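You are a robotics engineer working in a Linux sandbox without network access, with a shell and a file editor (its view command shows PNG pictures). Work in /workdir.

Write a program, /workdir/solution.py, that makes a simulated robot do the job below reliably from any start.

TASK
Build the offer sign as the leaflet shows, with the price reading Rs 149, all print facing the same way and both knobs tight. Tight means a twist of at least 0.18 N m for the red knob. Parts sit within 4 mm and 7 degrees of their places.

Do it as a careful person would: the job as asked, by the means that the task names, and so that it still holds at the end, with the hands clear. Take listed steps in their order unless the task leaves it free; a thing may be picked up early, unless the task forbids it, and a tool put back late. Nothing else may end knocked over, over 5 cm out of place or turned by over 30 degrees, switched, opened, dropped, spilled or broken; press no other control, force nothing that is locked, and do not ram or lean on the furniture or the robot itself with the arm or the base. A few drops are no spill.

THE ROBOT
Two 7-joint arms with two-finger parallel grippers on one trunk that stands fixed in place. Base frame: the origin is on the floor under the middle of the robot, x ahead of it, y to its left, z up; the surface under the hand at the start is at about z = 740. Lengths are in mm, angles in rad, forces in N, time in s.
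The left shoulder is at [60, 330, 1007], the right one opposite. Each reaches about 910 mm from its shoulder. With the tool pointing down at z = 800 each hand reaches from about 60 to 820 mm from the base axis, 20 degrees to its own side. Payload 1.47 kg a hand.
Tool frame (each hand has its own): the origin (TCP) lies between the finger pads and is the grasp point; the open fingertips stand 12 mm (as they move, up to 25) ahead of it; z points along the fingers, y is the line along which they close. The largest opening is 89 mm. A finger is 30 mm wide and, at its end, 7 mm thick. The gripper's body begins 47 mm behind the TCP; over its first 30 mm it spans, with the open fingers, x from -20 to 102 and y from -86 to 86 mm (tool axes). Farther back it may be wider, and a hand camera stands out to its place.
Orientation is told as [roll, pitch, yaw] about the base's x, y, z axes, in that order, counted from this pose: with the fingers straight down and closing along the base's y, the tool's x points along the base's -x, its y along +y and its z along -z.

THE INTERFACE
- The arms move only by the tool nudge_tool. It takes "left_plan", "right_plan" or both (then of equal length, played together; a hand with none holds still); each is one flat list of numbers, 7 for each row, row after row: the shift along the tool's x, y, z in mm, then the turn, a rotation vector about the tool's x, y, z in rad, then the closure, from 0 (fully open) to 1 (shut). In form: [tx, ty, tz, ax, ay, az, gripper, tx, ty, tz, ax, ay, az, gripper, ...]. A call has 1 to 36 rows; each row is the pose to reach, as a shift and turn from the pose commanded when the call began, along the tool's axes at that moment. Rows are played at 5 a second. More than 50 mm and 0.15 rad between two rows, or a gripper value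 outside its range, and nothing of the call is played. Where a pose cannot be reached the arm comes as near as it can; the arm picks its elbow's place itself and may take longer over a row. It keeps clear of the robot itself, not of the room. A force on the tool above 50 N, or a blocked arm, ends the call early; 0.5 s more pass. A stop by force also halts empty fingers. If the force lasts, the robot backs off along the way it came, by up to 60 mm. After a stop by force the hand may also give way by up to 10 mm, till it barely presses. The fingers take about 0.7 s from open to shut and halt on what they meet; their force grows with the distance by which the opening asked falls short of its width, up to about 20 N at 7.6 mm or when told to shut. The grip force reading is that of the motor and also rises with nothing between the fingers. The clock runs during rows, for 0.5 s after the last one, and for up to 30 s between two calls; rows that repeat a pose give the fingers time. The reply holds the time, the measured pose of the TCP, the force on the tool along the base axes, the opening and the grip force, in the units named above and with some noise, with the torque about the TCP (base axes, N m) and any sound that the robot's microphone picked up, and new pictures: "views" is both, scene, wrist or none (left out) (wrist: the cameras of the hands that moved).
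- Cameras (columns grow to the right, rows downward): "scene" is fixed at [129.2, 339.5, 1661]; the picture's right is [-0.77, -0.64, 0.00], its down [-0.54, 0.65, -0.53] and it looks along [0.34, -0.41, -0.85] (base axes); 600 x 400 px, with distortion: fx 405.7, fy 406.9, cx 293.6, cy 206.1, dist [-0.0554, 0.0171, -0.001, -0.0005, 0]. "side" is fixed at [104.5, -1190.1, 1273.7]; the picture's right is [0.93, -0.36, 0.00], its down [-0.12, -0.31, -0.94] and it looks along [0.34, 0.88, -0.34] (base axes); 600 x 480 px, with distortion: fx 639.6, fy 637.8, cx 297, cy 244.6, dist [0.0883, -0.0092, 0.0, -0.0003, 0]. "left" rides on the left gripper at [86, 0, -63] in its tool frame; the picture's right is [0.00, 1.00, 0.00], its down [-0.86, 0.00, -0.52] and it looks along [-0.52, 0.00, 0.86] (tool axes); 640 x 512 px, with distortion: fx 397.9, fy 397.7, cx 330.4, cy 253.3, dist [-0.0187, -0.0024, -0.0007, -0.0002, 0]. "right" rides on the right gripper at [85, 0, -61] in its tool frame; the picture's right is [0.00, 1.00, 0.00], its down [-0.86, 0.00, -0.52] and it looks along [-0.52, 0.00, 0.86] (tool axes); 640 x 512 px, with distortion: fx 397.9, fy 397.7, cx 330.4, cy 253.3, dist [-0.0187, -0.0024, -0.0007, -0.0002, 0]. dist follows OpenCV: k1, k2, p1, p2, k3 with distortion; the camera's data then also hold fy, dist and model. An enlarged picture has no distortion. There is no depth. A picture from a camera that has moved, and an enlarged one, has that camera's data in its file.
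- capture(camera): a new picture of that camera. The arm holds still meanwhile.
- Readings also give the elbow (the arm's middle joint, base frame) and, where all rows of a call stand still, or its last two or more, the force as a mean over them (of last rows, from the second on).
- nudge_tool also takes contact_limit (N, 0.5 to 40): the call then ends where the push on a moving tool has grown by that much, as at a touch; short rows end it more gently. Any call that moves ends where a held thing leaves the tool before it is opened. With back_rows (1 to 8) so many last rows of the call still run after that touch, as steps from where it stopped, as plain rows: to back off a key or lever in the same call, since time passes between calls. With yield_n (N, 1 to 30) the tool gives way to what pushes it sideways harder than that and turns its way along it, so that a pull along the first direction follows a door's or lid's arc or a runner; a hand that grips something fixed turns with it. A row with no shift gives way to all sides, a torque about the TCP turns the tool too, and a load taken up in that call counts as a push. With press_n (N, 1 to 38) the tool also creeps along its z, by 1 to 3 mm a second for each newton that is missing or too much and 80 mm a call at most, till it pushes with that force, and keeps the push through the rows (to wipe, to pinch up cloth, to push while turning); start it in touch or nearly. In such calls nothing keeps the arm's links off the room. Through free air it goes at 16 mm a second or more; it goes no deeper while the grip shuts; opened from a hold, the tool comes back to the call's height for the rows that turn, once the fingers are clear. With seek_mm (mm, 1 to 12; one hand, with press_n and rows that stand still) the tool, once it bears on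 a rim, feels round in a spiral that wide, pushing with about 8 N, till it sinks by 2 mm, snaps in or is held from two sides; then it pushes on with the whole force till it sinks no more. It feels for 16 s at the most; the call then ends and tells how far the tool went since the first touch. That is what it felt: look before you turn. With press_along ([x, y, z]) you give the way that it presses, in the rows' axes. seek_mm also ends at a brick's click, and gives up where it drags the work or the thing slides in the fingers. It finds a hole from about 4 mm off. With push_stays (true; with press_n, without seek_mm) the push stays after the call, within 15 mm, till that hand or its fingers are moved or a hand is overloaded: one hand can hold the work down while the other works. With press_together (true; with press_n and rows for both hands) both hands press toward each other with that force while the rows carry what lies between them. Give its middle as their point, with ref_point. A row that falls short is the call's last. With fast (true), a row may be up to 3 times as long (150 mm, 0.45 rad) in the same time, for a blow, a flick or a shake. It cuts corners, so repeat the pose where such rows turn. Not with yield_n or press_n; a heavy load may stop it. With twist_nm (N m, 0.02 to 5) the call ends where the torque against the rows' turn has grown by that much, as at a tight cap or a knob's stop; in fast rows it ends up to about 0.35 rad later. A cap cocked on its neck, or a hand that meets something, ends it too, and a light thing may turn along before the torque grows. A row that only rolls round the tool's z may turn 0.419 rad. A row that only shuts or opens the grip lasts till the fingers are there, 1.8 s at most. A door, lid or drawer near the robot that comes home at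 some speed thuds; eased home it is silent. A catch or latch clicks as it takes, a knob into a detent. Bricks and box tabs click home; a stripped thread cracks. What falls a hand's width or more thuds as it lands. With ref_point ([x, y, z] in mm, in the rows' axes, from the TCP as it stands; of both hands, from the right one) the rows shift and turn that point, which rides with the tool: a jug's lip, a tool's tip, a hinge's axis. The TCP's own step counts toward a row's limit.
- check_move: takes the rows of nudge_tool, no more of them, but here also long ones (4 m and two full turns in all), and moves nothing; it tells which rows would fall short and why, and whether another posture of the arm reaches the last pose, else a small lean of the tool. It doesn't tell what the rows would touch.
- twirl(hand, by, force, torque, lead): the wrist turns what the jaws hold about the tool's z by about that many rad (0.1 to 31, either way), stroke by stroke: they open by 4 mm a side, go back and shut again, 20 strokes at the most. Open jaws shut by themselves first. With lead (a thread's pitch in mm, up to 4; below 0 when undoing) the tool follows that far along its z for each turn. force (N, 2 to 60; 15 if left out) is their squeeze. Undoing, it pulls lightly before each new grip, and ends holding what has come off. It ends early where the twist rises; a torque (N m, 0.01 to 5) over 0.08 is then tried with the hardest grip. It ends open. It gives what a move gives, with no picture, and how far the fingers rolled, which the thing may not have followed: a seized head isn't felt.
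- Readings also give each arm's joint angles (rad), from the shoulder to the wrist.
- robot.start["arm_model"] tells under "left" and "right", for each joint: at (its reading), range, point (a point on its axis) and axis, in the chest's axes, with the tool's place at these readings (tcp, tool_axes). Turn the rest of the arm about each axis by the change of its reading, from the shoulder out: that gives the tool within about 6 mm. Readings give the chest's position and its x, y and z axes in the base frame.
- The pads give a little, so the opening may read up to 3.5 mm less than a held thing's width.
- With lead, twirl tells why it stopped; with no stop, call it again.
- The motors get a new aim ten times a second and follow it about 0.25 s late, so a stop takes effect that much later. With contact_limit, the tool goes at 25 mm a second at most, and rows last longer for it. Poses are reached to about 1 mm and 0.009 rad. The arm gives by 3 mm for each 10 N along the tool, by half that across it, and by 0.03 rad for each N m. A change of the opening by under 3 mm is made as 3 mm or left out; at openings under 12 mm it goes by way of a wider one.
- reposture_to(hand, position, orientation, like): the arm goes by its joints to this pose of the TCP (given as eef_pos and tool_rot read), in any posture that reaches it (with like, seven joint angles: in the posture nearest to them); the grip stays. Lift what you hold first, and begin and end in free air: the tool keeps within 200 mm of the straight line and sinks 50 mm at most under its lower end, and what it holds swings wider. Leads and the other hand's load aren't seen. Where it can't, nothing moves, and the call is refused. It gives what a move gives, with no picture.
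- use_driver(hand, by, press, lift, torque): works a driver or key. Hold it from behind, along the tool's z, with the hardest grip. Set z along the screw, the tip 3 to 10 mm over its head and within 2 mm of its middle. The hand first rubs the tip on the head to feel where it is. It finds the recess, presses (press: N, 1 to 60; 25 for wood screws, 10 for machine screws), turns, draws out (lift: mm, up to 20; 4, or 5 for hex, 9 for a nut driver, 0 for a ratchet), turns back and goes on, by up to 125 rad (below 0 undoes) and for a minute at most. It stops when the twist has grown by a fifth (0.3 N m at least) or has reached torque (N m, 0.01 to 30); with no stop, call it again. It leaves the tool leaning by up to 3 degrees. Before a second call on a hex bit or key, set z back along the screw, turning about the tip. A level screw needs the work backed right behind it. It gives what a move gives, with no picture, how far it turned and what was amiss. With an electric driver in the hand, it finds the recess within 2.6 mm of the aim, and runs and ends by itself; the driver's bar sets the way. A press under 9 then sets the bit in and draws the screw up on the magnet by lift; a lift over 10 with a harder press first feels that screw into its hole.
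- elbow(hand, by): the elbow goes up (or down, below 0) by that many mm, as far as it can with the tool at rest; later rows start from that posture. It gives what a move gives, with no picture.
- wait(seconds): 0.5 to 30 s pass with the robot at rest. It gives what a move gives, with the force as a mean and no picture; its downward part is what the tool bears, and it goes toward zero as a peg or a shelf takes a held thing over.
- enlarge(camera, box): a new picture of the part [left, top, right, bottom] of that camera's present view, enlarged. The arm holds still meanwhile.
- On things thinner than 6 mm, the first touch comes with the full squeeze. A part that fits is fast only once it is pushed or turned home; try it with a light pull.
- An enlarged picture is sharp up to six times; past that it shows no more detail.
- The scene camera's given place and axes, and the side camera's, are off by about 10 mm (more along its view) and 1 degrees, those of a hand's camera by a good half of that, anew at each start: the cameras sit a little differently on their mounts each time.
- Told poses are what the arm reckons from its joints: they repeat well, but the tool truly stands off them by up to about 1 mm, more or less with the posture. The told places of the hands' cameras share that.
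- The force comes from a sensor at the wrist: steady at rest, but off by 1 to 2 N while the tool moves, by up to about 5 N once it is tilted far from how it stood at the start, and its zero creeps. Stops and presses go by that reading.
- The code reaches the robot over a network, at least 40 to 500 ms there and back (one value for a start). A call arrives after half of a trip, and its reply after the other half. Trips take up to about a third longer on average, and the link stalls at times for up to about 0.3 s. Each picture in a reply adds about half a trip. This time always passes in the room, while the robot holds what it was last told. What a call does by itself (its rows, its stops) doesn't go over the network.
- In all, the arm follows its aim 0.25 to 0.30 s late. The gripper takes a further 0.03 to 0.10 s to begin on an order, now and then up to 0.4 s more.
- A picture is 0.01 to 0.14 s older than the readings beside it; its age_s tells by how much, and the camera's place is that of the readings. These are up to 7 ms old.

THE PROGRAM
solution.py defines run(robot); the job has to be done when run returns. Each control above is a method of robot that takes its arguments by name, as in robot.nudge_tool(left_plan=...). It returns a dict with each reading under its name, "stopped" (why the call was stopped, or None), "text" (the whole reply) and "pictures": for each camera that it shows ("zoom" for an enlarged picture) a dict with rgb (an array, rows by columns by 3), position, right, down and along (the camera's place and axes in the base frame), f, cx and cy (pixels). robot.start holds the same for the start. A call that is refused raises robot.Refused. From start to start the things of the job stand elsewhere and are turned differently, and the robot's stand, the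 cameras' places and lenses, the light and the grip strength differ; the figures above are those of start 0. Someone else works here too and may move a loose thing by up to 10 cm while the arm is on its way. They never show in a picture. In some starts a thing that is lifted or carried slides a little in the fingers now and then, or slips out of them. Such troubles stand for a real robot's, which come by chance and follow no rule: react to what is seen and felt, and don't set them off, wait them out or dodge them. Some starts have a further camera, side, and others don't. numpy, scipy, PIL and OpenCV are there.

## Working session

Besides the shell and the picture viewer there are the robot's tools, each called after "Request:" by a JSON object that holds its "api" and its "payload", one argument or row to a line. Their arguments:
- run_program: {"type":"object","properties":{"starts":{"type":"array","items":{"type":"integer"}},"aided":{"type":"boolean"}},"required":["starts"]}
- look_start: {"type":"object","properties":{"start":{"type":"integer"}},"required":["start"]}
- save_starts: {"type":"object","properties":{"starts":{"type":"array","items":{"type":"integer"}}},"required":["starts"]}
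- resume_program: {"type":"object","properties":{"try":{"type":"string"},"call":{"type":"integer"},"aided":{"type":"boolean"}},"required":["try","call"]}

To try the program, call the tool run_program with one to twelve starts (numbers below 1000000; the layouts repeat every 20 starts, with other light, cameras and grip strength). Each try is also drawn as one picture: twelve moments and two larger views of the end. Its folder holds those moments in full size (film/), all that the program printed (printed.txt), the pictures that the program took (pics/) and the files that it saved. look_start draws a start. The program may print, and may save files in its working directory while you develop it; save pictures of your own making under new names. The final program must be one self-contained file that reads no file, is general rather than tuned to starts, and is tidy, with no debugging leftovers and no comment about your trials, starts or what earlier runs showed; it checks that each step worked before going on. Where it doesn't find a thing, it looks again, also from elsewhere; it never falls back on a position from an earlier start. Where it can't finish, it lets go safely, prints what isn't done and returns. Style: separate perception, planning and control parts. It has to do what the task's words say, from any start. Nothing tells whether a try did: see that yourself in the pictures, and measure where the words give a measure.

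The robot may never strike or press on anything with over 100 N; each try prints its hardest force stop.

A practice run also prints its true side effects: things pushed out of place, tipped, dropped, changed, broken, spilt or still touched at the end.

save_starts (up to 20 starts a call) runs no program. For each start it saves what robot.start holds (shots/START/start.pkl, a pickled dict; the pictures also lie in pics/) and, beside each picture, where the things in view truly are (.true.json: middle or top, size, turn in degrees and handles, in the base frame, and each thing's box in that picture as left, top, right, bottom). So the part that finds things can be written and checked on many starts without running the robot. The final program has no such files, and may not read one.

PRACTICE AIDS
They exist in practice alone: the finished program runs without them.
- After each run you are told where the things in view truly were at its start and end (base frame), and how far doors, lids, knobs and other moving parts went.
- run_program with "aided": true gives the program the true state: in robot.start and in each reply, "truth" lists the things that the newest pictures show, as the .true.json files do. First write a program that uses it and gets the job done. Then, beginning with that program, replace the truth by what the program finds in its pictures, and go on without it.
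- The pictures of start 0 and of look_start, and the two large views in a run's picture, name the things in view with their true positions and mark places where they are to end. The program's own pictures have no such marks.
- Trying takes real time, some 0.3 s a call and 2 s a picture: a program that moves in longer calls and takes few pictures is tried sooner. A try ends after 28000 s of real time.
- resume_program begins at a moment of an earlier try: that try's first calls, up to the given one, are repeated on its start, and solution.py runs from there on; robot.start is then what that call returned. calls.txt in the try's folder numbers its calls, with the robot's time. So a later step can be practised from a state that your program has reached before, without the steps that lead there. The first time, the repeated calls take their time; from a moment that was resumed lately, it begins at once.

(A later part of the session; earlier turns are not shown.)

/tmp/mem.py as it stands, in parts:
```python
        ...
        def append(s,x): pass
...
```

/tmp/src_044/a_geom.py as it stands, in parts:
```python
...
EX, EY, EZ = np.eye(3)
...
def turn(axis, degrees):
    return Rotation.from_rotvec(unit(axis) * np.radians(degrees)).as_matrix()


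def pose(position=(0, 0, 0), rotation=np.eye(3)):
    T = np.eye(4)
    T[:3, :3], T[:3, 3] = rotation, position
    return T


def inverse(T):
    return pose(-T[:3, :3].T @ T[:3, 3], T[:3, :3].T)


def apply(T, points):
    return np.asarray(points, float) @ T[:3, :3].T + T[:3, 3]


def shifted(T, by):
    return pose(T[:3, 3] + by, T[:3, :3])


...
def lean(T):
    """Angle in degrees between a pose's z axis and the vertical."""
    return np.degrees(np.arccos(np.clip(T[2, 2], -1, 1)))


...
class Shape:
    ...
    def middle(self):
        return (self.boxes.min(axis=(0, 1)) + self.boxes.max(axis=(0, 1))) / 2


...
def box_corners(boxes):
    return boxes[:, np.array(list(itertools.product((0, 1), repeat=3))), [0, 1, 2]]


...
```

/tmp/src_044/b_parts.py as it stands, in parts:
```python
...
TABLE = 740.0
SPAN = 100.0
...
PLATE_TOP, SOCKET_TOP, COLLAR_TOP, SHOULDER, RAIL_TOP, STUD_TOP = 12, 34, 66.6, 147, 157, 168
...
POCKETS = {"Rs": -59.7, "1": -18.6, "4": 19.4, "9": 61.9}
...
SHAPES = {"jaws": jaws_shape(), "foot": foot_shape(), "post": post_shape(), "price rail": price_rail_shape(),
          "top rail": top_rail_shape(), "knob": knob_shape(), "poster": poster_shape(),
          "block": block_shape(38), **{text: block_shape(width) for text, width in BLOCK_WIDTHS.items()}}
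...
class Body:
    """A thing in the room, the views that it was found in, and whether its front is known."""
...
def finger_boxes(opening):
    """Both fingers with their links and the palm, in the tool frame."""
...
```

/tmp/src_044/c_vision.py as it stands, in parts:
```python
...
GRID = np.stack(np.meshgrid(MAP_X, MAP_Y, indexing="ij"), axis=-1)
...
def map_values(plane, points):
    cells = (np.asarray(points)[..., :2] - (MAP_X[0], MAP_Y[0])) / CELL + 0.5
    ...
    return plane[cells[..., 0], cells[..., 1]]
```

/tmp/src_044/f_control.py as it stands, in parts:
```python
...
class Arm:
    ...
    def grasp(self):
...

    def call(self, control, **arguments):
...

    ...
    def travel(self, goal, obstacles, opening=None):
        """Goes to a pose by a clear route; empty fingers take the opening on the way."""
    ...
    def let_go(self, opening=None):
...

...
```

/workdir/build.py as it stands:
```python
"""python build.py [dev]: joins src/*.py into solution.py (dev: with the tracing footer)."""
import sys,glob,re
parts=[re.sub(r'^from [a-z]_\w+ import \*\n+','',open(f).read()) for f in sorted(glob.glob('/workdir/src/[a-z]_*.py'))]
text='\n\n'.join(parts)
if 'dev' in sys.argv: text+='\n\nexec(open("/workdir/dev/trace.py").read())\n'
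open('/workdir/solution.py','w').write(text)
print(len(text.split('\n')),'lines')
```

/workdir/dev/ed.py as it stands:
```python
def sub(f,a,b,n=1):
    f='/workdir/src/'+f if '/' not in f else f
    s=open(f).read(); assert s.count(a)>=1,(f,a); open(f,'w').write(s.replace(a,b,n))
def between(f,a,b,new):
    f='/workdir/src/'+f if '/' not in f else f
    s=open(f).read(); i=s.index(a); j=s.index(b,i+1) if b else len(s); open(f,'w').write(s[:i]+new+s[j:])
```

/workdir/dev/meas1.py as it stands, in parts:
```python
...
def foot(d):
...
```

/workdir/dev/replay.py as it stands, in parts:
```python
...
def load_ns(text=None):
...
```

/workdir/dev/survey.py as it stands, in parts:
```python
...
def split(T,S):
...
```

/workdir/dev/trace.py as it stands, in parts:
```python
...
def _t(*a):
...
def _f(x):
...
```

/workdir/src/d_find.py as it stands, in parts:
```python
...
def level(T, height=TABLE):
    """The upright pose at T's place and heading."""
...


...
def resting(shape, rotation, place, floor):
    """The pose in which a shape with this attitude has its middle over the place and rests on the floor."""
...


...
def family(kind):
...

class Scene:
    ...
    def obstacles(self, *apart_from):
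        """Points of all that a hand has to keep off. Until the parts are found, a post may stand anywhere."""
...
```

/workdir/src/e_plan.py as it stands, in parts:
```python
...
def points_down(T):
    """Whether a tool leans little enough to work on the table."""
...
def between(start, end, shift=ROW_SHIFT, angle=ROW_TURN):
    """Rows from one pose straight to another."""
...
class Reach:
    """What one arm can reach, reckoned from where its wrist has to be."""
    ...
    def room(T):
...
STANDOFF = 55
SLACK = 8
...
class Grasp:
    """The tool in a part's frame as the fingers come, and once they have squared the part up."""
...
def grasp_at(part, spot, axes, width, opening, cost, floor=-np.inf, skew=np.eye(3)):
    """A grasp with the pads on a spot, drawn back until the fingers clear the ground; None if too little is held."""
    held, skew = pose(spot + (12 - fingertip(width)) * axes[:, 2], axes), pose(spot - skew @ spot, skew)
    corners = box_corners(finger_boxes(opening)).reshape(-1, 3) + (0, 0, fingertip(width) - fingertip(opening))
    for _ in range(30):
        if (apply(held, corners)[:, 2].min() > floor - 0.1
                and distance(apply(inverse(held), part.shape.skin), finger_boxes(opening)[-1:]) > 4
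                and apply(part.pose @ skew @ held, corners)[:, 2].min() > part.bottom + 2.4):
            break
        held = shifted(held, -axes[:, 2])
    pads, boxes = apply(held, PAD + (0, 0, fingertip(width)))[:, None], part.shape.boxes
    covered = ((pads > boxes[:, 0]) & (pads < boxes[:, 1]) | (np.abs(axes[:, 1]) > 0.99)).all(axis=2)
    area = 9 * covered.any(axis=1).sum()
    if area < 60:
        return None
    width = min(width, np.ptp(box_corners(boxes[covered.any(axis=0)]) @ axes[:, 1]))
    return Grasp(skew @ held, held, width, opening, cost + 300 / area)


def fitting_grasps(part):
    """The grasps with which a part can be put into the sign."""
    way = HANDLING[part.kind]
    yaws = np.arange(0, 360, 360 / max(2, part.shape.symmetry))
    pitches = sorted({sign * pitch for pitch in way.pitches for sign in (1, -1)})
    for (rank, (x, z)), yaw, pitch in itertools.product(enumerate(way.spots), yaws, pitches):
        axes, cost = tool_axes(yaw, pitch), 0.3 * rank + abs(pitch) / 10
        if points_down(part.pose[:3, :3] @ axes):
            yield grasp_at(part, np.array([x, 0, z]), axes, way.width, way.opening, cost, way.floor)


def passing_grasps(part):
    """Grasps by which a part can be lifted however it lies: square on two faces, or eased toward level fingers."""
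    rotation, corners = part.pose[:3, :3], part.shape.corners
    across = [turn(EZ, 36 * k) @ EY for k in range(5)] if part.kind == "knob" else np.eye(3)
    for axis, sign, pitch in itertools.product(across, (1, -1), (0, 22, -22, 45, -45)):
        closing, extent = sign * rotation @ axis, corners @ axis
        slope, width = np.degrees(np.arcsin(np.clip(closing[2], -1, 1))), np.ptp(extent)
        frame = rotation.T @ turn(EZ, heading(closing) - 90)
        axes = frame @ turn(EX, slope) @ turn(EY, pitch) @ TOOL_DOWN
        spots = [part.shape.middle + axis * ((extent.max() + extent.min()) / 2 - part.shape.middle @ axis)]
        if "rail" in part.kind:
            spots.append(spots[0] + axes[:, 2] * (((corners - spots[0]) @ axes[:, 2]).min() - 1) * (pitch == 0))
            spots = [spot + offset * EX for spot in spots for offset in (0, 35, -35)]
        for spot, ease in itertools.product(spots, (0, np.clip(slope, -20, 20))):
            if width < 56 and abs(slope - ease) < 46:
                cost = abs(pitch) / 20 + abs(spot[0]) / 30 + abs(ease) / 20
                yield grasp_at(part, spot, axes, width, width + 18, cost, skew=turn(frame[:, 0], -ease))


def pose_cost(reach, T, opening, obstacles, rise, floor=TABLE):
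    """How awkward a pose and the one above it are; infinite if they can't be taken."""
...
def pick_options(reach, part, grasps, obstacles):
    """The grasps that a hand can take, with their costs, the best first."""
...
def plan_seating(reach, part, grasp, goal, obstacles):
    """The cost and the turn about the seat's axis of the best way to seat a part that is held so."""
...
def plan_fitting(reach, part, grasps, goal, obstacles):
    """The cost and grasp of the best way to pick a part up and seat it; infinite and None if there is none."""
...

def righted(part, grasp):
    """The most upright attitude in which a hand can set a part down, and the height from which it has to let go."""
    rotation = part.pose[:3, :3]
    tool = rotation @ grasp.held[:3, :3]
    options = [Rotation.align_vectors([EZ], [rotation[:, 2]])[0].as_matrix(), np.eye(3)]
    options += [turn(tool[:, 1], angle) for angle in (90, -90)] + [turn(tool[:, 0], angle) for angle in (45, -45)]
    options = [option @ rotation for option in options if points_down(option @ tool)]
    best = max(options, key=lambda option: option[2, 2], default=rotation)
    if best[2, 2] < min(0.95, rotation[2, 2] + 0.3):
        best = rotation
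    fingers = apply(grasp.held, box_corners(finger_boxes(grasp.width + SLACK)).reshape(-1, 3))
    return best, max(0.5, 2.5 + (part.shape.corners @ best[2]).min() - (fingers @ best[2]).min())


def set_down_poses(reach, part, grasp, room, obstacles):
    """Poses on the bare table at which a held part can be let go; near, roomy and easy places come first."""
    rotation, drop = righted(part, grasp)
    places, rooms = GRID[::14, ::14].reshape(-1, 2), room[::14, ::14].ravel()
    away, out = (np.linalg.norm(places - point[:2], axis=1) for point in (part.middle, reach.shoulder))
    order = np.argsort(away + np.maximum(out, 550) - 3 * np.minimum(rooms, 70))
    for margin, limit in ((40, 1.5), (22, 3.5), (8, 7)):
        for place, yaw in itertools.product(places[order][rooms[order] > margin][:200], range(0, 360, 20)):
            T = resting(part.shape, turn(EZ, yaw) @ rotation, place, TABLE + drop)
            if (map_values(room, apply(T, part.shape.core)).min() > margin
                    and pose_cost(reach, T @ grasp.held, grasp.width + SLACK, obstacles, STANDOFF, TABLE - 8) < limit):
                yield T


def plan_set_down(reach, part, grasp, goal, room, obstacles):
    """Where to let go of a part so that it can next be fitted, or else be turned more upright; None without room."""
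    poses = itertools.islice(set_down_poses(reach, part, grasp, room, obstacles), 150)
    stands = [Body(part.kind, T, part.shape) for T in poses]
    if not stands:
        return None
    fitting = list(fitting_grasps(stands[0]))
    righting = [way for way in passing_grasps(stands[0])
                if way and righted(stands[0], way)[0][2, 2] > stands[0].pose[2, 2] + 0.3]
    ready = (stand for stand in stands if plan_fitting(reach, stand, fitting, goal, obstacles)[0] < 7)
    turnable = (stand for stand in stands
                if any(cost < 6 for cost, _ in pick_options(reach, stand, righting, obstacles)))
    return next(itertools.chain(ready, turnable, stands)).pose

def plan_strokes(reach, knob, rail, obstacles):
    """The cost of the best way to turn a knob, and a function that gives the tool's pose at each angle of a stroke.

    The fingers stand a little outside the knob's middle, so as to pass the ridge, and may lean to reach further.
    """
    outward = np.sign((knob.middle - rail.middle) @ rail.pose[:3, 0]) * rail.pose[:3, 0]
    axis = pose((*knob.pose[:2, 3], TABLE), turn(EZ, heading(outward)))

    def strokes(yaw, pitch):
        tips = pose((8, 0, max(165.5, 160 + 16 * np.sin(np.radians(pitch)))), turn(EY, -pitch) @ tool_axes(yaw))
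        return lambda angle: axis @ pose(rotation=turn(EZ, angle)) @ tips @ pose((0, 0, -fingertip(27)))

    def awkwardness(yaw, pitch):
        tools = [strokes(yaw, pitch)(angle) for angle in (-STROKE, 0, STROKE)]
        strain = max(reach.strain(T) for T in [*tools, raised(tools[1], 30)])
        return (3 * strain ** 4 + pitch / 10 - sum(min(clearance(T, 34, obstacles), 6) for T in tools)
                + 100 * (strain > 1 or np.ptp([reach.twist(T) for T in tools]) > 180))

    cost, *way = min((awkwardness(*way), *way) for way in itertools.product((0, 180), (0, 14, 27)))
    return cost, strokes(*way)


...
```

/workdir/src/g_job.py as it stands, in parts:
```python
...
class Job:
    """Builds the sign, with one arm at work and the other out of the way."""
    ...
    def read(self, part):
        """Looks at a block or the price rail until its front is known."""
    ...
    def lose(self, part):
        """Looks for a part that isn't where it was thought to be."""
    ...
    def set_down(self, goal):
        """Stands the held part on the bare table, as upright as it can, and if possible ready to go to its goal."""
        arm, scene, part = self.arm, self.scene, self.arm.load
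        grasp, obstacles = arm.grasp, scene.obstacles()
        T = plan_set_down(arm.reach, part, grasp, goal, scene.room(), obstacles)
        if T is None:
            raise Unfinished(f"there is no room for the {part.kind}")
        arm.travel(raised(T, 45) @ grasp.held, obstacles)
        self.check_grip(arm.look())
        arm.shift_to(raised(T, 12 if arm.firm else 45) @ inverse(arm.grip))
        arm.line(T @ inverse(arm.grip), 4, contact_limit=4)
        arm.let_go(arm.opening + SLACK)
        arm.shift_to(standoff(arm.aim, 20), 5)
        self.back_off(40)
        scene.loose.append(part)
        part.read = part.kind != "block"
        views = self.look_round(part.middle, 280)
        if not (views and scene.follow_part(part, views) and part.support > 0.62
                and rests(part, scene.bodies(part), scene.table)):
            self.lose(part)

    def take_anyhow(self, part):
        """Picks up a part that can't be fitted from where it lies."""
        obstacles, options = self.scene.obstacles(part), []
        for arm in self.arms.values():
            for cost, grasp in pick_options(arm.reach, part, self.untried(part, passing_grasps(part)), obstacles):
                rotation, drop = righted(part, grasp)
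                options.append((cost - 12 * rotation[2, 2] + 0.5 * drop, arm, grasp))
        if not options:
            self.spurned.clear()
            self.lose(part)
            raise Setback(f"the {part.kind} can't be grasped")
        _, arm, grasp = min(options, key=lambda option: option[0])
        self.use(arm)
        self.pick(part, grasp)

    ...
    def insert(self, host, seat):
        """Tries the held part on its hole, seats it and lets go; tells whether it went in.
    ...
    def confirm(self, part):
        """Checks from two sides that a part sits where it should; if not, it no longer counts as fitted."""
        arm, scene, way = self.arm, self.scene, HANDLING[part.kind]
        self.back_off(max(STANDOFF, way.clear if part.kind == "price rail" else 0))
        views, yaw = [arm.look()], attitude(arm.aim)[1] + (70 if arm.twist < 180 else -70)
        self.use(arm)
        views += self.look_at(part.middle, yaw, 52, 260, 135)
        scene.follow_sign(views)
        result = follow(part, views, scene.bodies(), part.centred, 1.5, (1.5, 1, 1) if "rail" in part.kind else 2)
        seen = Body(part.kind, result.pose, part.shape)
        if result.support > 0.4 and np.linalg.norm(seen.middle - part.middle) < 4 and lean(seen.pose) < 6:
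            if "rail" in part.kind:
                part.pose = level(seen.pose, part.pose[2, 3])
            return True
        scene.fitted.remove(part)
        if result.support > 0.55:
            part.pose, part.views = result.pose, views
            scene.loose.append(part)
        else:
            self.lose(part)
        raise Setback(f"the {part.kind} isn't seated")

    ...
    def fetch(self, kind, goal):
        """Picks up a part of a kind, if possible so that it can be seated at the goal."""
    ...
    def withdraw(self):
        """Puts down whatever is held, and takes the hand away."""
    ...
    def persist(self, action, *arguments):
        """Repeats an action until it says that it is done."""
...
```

Request:
{"api": "run_program", "payload": {
  "starts": [182]
}}

```text
start 182: the program ran to its end; ended at 1350 s after 768 calls; force stops 0; side effects: none; picture: runs/048_start182/film.png
truly, at the start (base frame, mm): sign foot middle [587.0, 49.0, 757.0], turned -87.0 degrees; sign post middle [500.0, 297.0, 824.0], turned -93.0 degrees; sign post middle [570.0, 294.0, 824.0], turned -93.0 degrees; red price rail middle [462.0, 291.0, 759.0], turned -94.0 degrees; rupee price block middle [502.0, -212.0, 781.0], turned -93.0 degrees; one price block middle [581.0, -141.0, 781.0], turned -93.0 degrees; four price block middle [596.0, -313.0, 779.0], turned 177.0 degrees; nine price block middle [506.0, -137.0, 781.0], turned -93.0 degrees; black top rail middle [689.0, 245.0, 764.0], turned -88.0 degrees; offer poster middle [651.0, -217.0, 781.0], turned -93.0 degrees; red knob middle [448.0, -166.0, 754.0], turned 87.0 degrees; red knob middle [443.0, -246.0, 754.0], turned 87.0 degrees; seven price block middle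 [498.0, -284.0, 781.0], turned -93.0 degrees; five price block middle [577.0, -213.0, 781.0], turned -93.0 degrees; price block tray middle [542.0, -211.0, 752.0], turned -93.0 degrees; sign frame tray middle [574.0, 369.0, 754.0], turned -93.0 degrees
truly, at the end (base frame, mm): sign foot middle [543.0, 46.0, 757.0], turned -57.0 degrees; sign post middle [597.0, -38.0, 830.0], turned -152.0 degrees; sign post middle [489.0, 130.0, 830.0], turned -150.0 degrees; red price rail middle [543.0, 46.0, 815.0], turned -57.0 degrees; rupee price block middle [512.0, 96.0, 846.0], turned -55.0 degrees; one price block middle [534.0, 62.0, 846.0], turned -55.0 degrees; four price block middle [554.0, 30.0, 846.0], turned -55.0 degrees; nine price block middle [577.0, -6.0, 846.0], turned -55.0 degrees; black top rail middle [544.0, 46.0, 900.0], turned -57.0 degrees; offer poster middle [543.0, 46.0, 932.0], turned -57.0 degrees; red knob middle [597.0, -38.0, 905.0], turned -177.0 degrees; red knob middle [489.0, 130.0, 905.0], turned 4.0 degrees; seven price block middle [498.0, -284.0, 781.0], turned -93.0 degrees; sign frame tray middle [574.0, 369.0, 754.0], turned -93.0 degrees
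The sign is built.
sim 1350s cpu 71s calls 768
```

```bash
cd /workdir && python - <<'E'
import sys; sys.path.insert(0,'dev')
from ed import *
between('e_plan.py','def righted(','def plan_strokes','''def righted(part, grasp):
    """The most upright attitude in which a hand can set a part down, and the height from which it has to let go."""
    rotation, tool = part.pose[:3, :3], grasp.held[:3, :3]
    options = [Rotation.align_vectors([EZ], [rotation[:, 2]])[0].as_matrix() @ rotation, rotation]
    if "rail" in part.kind:
        options += [turn(EX, roll) for roll in range(-170, 180, 10)]
    else:
        options += [turn(rotation @ tool[:, 1], angle) @ rotation for angle in (90, -90)]
    options = [option for option in options if points_down(option @ tool)]
    best = max(options, key=lambda option: option[2, 2], default=rotation)
    if best[2, 2] < min(0.95, rotation[2, 2] + 0.3):
        best = rotation
    fingers = apply(grasp.held, box_corners(finger_boxes(grasp.width + SLACK)).reshape(-1, 3))
    return best, max(0.5, 2.5 + (part.shape.corners @ best[2]).min() - (fingers @ best[2]).min())


def settled(part, T):
    """How a part comes to lie that is let go in this pose: a rail that is turned far enough falls upright."""
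    return level(T) if "rail" in part.kind and lean(T) < 50 else T


def set_down_poses(reach, part, grasp, room, obstacles):
    """Poses on the bare table at which a held part can be let go; near, roomy and easy places come first."""
    rotation, drop = righted(part, grasp)
    places, rooms = GRID[::14, ::14].reshape(-1, 2), room[::14, ::14].ravel()
    away, out = (np.linalg.norm(places - point[:2], axis=1) for point in (part.middle, reach.shoulder))
    order = np.argsort(away + np.maximum(out, 550) + 4 * np.maximum(out, 640) - 3 * np.minimum(rooms, 70))
    for margin, limit in ((40, 1.5), (22, 3.5), (8, 7)):
        for place, yaw in itertools.product(places[order][rooms[order] > margin][:200], range(0, 360, 20)):
            T = resting(part.shape, turn(EZ, yaw) @ rotation, place, TABLE + drop)
            if (map_values(room, apply(T, part.shape.core)).min() > margin
                    and pose_cost(reach, T @ grasp.held, grasp.width + SLACK, obstacles, STANDOFF, TABLE - 8) < limit):
                yield T


def plan_set_down(reach, part, grasp, goal, room, obstacles):
    """Where to let go of a part so that it can next be fitted, or else be turned more upright; None without room."""
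    poses = itertools.islice(set_down_poses(reach, part, grasp, room, obstacles), 150)
    stands = [(T, Body(part.kind, settled(part, T), part.shape)) for T in poses]
    if not stands:
        return None
    T, first = stands[0]
    fitting = list(fitting_grasps(first))
    righting = [way for way in passing_grasps(first) if way and righted(first, way)[0][2, 2] > first.pose[2, 2] + 0.3]
    ready = (T for T, stand in stands if plan_fitting(reach, stand, fitting, goal, obstacles)[0] < 7)
    turnable = (T for T, stand in stands
                if any(cost < 6 for cost, _ in pick_options(reach, stand, righting, obstacles)))
    return next(itertools.chain(ready, turnable), T)


''')
sub('e_plan.py','''            spots = [spot + offset * EX for spot in spots for offset in (0, 35, -35)]
        for spot, ease in itertools.product(spots, (0, np.clip(slope, -20, 20))):''','''            spots = [spot + offset * EX for spot in spots for offset in (0, 35, -35)]
            eases = 0, 20, -20
        for spot, ease in itertools.product(spots, eases):''')
sub('e_plan.py','''        if "rail" in part.kind:
            spots.append(''','''        eases = 0, np.clip(slope, -20, 20)
        if "rail" in part.kind:
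            spots.append(''')
sub('e_plan.py','square on two faces, or eased toward level fingers."""','square on two faces, or eased off that a little."""')
sub('g_job.py','''        part.read = part.kind != "block"
        views''','''        part.pose, part.read = settled(part, part.pose), part.kind != "block"
        views''')
E
cat > dev/drops.py <<'E'
# practice harness: lets go of parts over the bare table and checks that they can be fetched again
_SEAT={'top rail':(0,0,SHOULDER),'price rail':(0,0,COLLAR_TOP),'post':(SPAN,0,PLATE_TOP),'knob':(SPAN,0,163),'poster':(0,0,157),**{k:(x,0,72) for k,x in POCKETS.items()}}
def _build(self):
    rnd=np.random.default_rng(int(abs(self.arm.readings['right_eef_pos'][0]*1000+self.arm.readings['pictures']['left']['rgb'].sum()))%2**31)
    self.persist(self.survey); self.persist(self.draw_foot_near); out=[]; scene=self.scene
    for kind in _KINDS:
        goal=scene.foot.pose@pose(_SEAT[kind]); n=[0]
        def get():
            n[0]+=1
            if self.arm.load and self.arm.empty:
                p=self.arm.load; self.arm.let_go(); self.lose(p)
            if not self.arm.load: self.fetch(kind,goal)
            part=self.arm.load
            if not part: return False
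            cost,yaw=plan_seating(self.arm.reach,part,self.arm.grasp,goal,scene.obstacles())
            if part.kind==kind and cost<np.inf and self.arm.firm: return True
            self.set_down(goal); return False
        def drop():
            arm=self.arm; part=arm.load; room=scene.room(); ob=scene.obstacles()
            for i in range(3000):
                xy=np.array([rnd.uniform(430,700),part.middle[1]+rnd.uniform(-300,300)])
                T=resting(part.shape,turn(EZ,rnd.uniform(0,360))@turn(EX,rnd.uniform(-50,50)*('rail' in kind)),xy,TABLE+rnd.uniform(70,150))
                G=T@inverse(arm.grip)
                if xy[1]*arm.side>-60 and map_values(room,apply(T,part.shape.core)).min()>45-i/100 and points_down(G) and pose_cost(arm.reach,G,60,ob,20)<2: break
            arm.travel(G,ob); _t('DROP',_f(part)); arm.let_go(60); arm.call('wait',seconds=1.5); self.lose(part)
        try:
            self.persist(get); self.persist(lambda:drop() if self.arm.load else None); n[0]=0; t0=_ST['clock']
            first=[_f(p) for p in scene.loose if family(p.kind)==family(kind)][-1:]
            self.persist(get); out.append('%s ok %d tries %ds %s'%(kind,n[0],_ST['clock']-t0,first)); _t('GOT',out[-1])
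            if kind!=_KINDS[min(len(out),len(_KINDS)-1)] or len(out)==len(_KINDS): self.persist(lambda:self.set_down(goal) if self.arm.load else None)
        except Unfinished as e:
            out.append('%s FAIL %s'%(kind,e)); _t(out[-1]); self.withdraw()
    return '\n'.join(out)
Job.build=_build
E
cat >> dev/trace.py <<'E'
if _os.path.exists('/workdir/dev/kinds.txt'):
    _KINDS=open('/workdir/dev/kinds.txt').read().strip().split(','); exec(open('/workdir/dev/drops.py').read())
E
echo "top rail,top rail,price rail,price rail" > dev/kinds.txt; python build.py dev
cat > /tmp/t3.py <<'E'
import sys; sys.path.insert(0,'/workdir/dev')
from replay import *
S=load_ns()
for kind in ('top rail','price rail'):
  for roll in (0,90,116,180):
    p=S.Body(kind,S.resting(S.SHAPES[kind],S.turn(S.EX,roll),np.array([550,300.]),740))
    R=S.Reach(np.array([60,330,1007.])); ob=np.zeros((1,3))
    o=[(c-12*S.righted(p,g)[0][2,2]+0.5*S.righted(p,g)[1],c,g) for c,g in S.pick_options(R,p,S.passing_grasps(p),ob)]
    o.sort(key=lambda x:x[0])
    for t,c,g in o[:3]:
        r,d=S.righted(p,g); print(kind,roll,'%.1f %.1f'%(t,c),S._f(g),'held',np.round(g.held[:3,2],2),'lean',round(np.degrees(np.arccos(r[2,2]))),'drop %.1f'%d)
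E
OMP_NUM_THREADS=1 python /tmp/t3.py
```

```text
2402 lines
top rail 0 -10.9 0.8 G([0, 0, 40] a[0.0, 0.0, -1.0] w10) held [ 0.  0. -1.] lean 0 drop 0.5
top rail 0 -9.8 2.0 G([35, 0, 40] a[0.0, 0.0, -1.0] w10) held [ 0.  0. -1.] lean 0 drop 0.5
top rail 0 -9.8 2.0 G([-35, 0, 40] a[0.0, 0.0, -1.0] w10) held [ 0.  0. -1.] lean 0 drop 0.5
top rail 90 -7.1 0.8 G([0, 27, 13] a[0.0, -1.0, 0.0] w26) held [ 0. -1.  0.] lean 40 drop 2.5
top rail 90 -5.9 2.0 G([35, 27, 13] a[0.0, -1.0, 0.0] w26) held [ 0. -1.  0.] lean 40 drop 2.5
top rail 90 -5.9 2.0 G([-35, 27, 13] a[0.0, -1.0, 0.0] w26) held [ 0. -1.  0.] lean 40 drop 2.5
top rail 116 -6.1 1.8 G([0, 26, 9] a[-0.0, -0.9, 0.3] w26) held [-0. -1.  0.] lean 40 drop 2.5
top rail 116 -5.1 3.8 G([0, 31, 13] a[-0.0, -1.0, 0.0] w10) held [-0. -1.  0.] lean 40 drop 0.5
top rail 116 -5.1 3.8 G([0, 31, 13] a[-0.0, -1.0, 0.0] w10) held [-0. -1.  0.] lean 40 drop 0.5
top rail 180 12.9 0.8 G([0, 0, -14] a[0.0, 0.0, 1.0] w26) held [0. 0. 1.] lean 130 drop 8.6
top rail 180 14.0 2.0 G([35, 0, -14] a[0.0, 0.0, 1.0] w26) held [0. 0. 1.] lean 130 drop 8.6
top rail 180 14.0 2.0 G([-35, 0, -14] a[0.0, 0.0, 1.0] w26) held [0. 0. 1.] lean 130 drop 8.6
price rail 0 -10.0 1.7 G([0, 0, 30] a[0.0, 0.0, -1.0] w26) held [ 0.  0. -1.] lean 0 drop 0.5
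price rail 0 -8.9 2.9 G([0, 0, 28] a[0.0, 0.0, -1.0] w26) held [ 0.  0. -1.] lean 0 drop 0.5
price rail 0 -8.8 2.9 G([35, 0, 30] a[0.0, 0.0, -1.0] w26) held [ 0.  0. -1.] lean 0 drop 0.5
price rail 90 -7.0 0.8 G([0, 27, 8] a[0.0, -1.0, 0.0] w16) held [ 0. -1.  0.] lean 40 drop 2.8
price rail 90 -5.9 1.9 G([0, 26, 3] a[0.0, -0.9, 0.3] w16) held [ 0. -1.  0.] lean 40 drop 2.8
price rail 90 -5.9 1.9 G([0, 26, 13] a[-0.0, -0.9, -0.3] w16) held [ 0. -1.  0.] lean 40 drop 2.8
price rail 116 -6.3 1.5 G([0, 27, 8] a[-0.0, -1.0, 0.0] w16) held [-0. -1.  0.] lean 40 drop 2.8
price rail 116 -6.0 1.8 G([0, 26, 3] a[-0.0, -0.9, 0.3] w16) held [-0. -1.  0.] lean 40 drop 2.8
price rail 116 -5.2 2.6 G([35, 27, 8] a[-0.0, -1.0, 0.0] w16) held [-0. -1.  0.] lean 40 drop 2.8
price rail 180 13.9 1.7 G([0, 0, -14] a[0.0, 0.0, 1.0] w26) held [0. 0. 1.] lean 130 drop 8.9
price rail 180 15.1 2.9 G([35, 0, -14] a[0.0, 0.0, 1.0] w26) held [0. 0. 1.] lean 130 drop 8.9
price rail 180 15.1 2.9 G([-35, 0, -14] a[0.0, 0.0, 1.0] w26) held [0. 0. 1.] lean 130 drop 8.9
```

```bash
cd /workdir && python - <<'E'
import sys; sys.path.insert(0,'dev')
from ed import *
between('e_plan.py','''    area = 9 * covered.any(axis=1).sum()''','def fitting_grasps','''    extents, touched = box_corners(boxes) @ axes[:, 1], covered.any(axis=0)
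    reaches = [(side * extents).max(axis=1) for side in (1, -1)]
    faces_met = [reach > reach[touched].max(initial=-np.inf) - 5.5 for reach in reaches]
    area = 9 * min(covered[:, met].any(axis=1).sum() for met in faces_met)
    if area < 60:
        return None
    return Grasp(skew @ held, held, min(width, np.ptp(extents[touched])), opening, cost + 300 / area)


''')
between('e_plan.py','''            spots.append(spots[0] + axes''','''            eases = 0, 20''','''            top = ((corners - spots[0]) @ axes[:, 2]).min()
            spots = [spots[0] + depth * axes[:, 2] + offset * EX
                     for depth in ((0,) if pitch else (0, top - 1, top + 5)) for offset in (0, 35, -35)]
''')
sub('g_job.py','0.5 * drop','0.3 * drop')
E
sed -i 's/0.5\*S.righted/0.3*S.righted/; s/o\[:3\]/o[:2]/' /tmp/t3.py; OMP_NUM_THREADS=1 python /tmp/t3.py; cat > /tmp/t4.py <<'E'
import sys; sys.path.insert(0,'/workdir/dev')
from replay import *
N=load_ns(); O=load_ns(open('/workdir/dev/fallback_047.py').read())
for k in ('post','knob','top rail','price rail','poster','1','Rs'):
    a,b=[[g and round(g.cost,1) for g in S.fitting_grasps(S.Body(k,S.pose((500,0,740))))] for S in (O,N)]
    print(k,len(a),len(b),[(x,y) for x,y in zip(a,b) if x!=y][:12])
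E
OMP_NUM_THREADS=1 python /tmp/t4.py
```

```text
top rail 0 -11.3 0.6 G([0, 0, 34] a[0.0, 0.0, -1.0] w10) held [ 0.  0. -1.] lean 0 drop 0.5
top rail 0 -11.0 0.8 G([0, 0, 40] a[0.0, 0.0, -1.0] w10) held [ 0.  0. -1.] lean 0 drop 0.5
top rail 90 -6.2 1.1 G([0, 21, 13] a[0.0, -1.0, 0.0] w26) held [ 0. -1.  0.] lean 40 drop 6.4
top rail 90 -5.1 3.3 G([0, 27, 13] a[0.0, -1.0, 0.0] w26) held [ 0. -1.  0.] lean 40 drop 2.5
top rail 116 -5.2 3.8 G([0, 31, 13] a[-0.0, -1.0, 0.0] w10) held [-0. -1.  0.] lean 40 drop 0.5
top rail 116 -5.2 3.8 G([0, 31, 13] a[-0.0, -1.0, 0.0] w10) held [-0. -1.  0.] lean 40 drop 0.5
top rail 180 11.1 0.8 G([0, 0, -14] a[0.0, 0.0, 1.0] w26) held [0. 0. 1.] lean 130 drop 8.6
top rail 180 12.3 0.8 G([0, 0, -8] a[0.0, 0.0, 1.0] w26) held [0. 0. 1.] lean 130 drop 12.5
price rail 0 -10.1 1.7 G([0, 0, 30] a[0.0, 0.0, -1.0] w26) held [ 0.  0. -1.] lean 0 drop 0.5
price rail 0 -9.0 2.9 G([0, 0, 28] a[0.0, 0.0, -1.0] w26) held [ 0.  0. -1.] lean 0 drop 0.5
price rail 90 -7.5 0.8 G([0, 27, 8] a[0.0, -1.0, 0.0] w16) held [ 0. -1.  0.] lean 40 drop 2.8
price rail 90 -6.6 0.6 G([0, 21, 8] a[0.0, -1.0, 0.0] w16) held [ 0. -1.  0.] lean 40 drop 6.7
price rail 116 -6.9 1.5 G([0, 27, 8] a[-0.0, -1.0, 0.0] w16) held [-0. -1.  0.] lean 40 drop 2.8
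price rail 116 -6.5 1.8 G([0, 26, 3] a[-0.0, -0.9, 0.3] w16) held [-0. -1.  0.] lean 40 drop 2.8
price rail 180 12.1 1.7 G([0, 0, -14] a[0.0, 0.0, 1.0] w26) held [0. 0. 1.] lean 130 drop 8.9
price rail 180 13.3 2.9 G([35, 0, -14] a[0.0, 0.0, 1.0] w26) held [0. 0. 1.] lean 130 drop 8.9
post 40 40 []
knob 30 30 [(np.float64(3.7), np.float64(4.0)), (np.float64(3.7), np.float64(4.0)), (np.float64(3.7), np.float64(4.6)), (np.float64(1.1), np.float64(1.9)), (np.float64(3.7), np.float64(4.6)), (np.float64(3.7), np.float64(4.6)), (np.float64(1.1), np.float64(1.9)), (np.float64(3.7), np.float64(4.6)), (np.float64(3.7), np.float64(4.0)), (np.float64(3.7), np.float64(4.0)), (np.float64(3.7), np.float64(4.6)), (np.float64(1.1), np.float64(1.9))]
top rail 40 40 []
price rail 50 50 []
poster 30 30 []
1 42 42 []
Rs 42 42 []
```

```bash
cd /workdir && python - <<'E'
import sys; sys.path.insert(0,'dev')
from ed import *
between('e_plan.py','''    extents, touched = box_corners''','def fitting_grasps','''    extents, touched = (box_corners(boxes) - held[:3, 3]) @ axes[:, 1], covered.any(axis=0)
    reaches = [(side * extents).max(axis=1) for side in (1, -1)]
    faces_met = [reach > reach[touched].max(initial=-np.inf) - 5.5 for reach in reaches]
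    area = 9 * min(covered[:, met].any(axis=1).sum() for met in faces_met)
    if area < 60:
        return None
    low, high = extents[touched].min(), extents[touched].max()
    held, less = shifted(held, (low + high) / 2 * axes[:, 1]), max(width - (high - low), 0)
    return Grasp(skew @ held, held, width - less, opening - less, cost + 300 / area)


''')
sub('e_plan.py','(0, top - 1, top + 5)','(0, top - 1.5, top + 5)')
E
OMP_NUM_THREADS=1 python /tmp/t3.py | grep "top rail"; cat >> /tmp/t4.py <<'E'
for k in ('post','knob','top rail','price rail','poster','1','Rs'):
    a,b=[[g for g in S.fitting_grasps(S.Body(k,S.pose((500,0,740))))] for S in (O,N)]
    print(k,max(np.abs(x.held-y.held).max() for x,y in zip(a,b) if x and y),max(abs(x.opening-y.opening) for x,y in zip(a,b) if x and y))
E
OMP_NUM_THREADS=1 python /tmp/t4.py | tail -7; python build.py dev
```

```text
top rail 0 -11.3 0.6 G([0, 0, 34] a[0.0, 0.0, -1.0] w10) held [ 0.  0. -1.] lean 0 drop 0.5
top rail 0 -11.0 0.8 G([0, 0, 41] a[0.0, 0.0, -1.0] w10) held [ 0.  0. -1.] lean 0 drop 0.5
top rail 90 -6.2 1.1 G([0, 21, 13] a[0.0, -1.0, 0.0] w26) held [ 0. -1.  0.] lean 40 drop 6.4
top rail 90 -5.2 3.3 G([0, 28, 13] a[0.0, -1.0, 0.0] w26) held [ 0. -1.  0.] lean 40 drop 2.2
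top rail 116 -7.4 1.7 G([0, 31, 5] a[-0.0, -1.0, 0.0] w10) held [-0. -1.  0.] lean 40 drop 0.5
top rail 116 -7.4 1.7 G([0, 31, 5] a[-0.0, -1.0, 0.0] w10) held [-0. -1.  0.] lean 40 drop 0.5
top rail 180 11.3 1.1 G([0, 0, -15] a[0.0, 0.0, 1.0] w26) held [0. 0. 1.] lean 130 drop 8.3
top rail 180 12.3 0.8 G([0, 0, -8] a[0.0, 0.0, 1.0] w26) held [0. 0. 1.] lean 130 drop 12.5
post 4.440892098500626e-16 0.10000000000000142
knob 1.3322676295501878e-15 0.29999999999999716
top rail 3.9968028886505635e-15 0.0
price rail 6.217248937900877e-15 0.10000000000000142
poster 3.7192471324942744e-15 0.0
1 1.7763568394002505e-15 0.10000000000000142
Rs 2.6645352591003757e-15 0.10000000000000142
2407 lines
```

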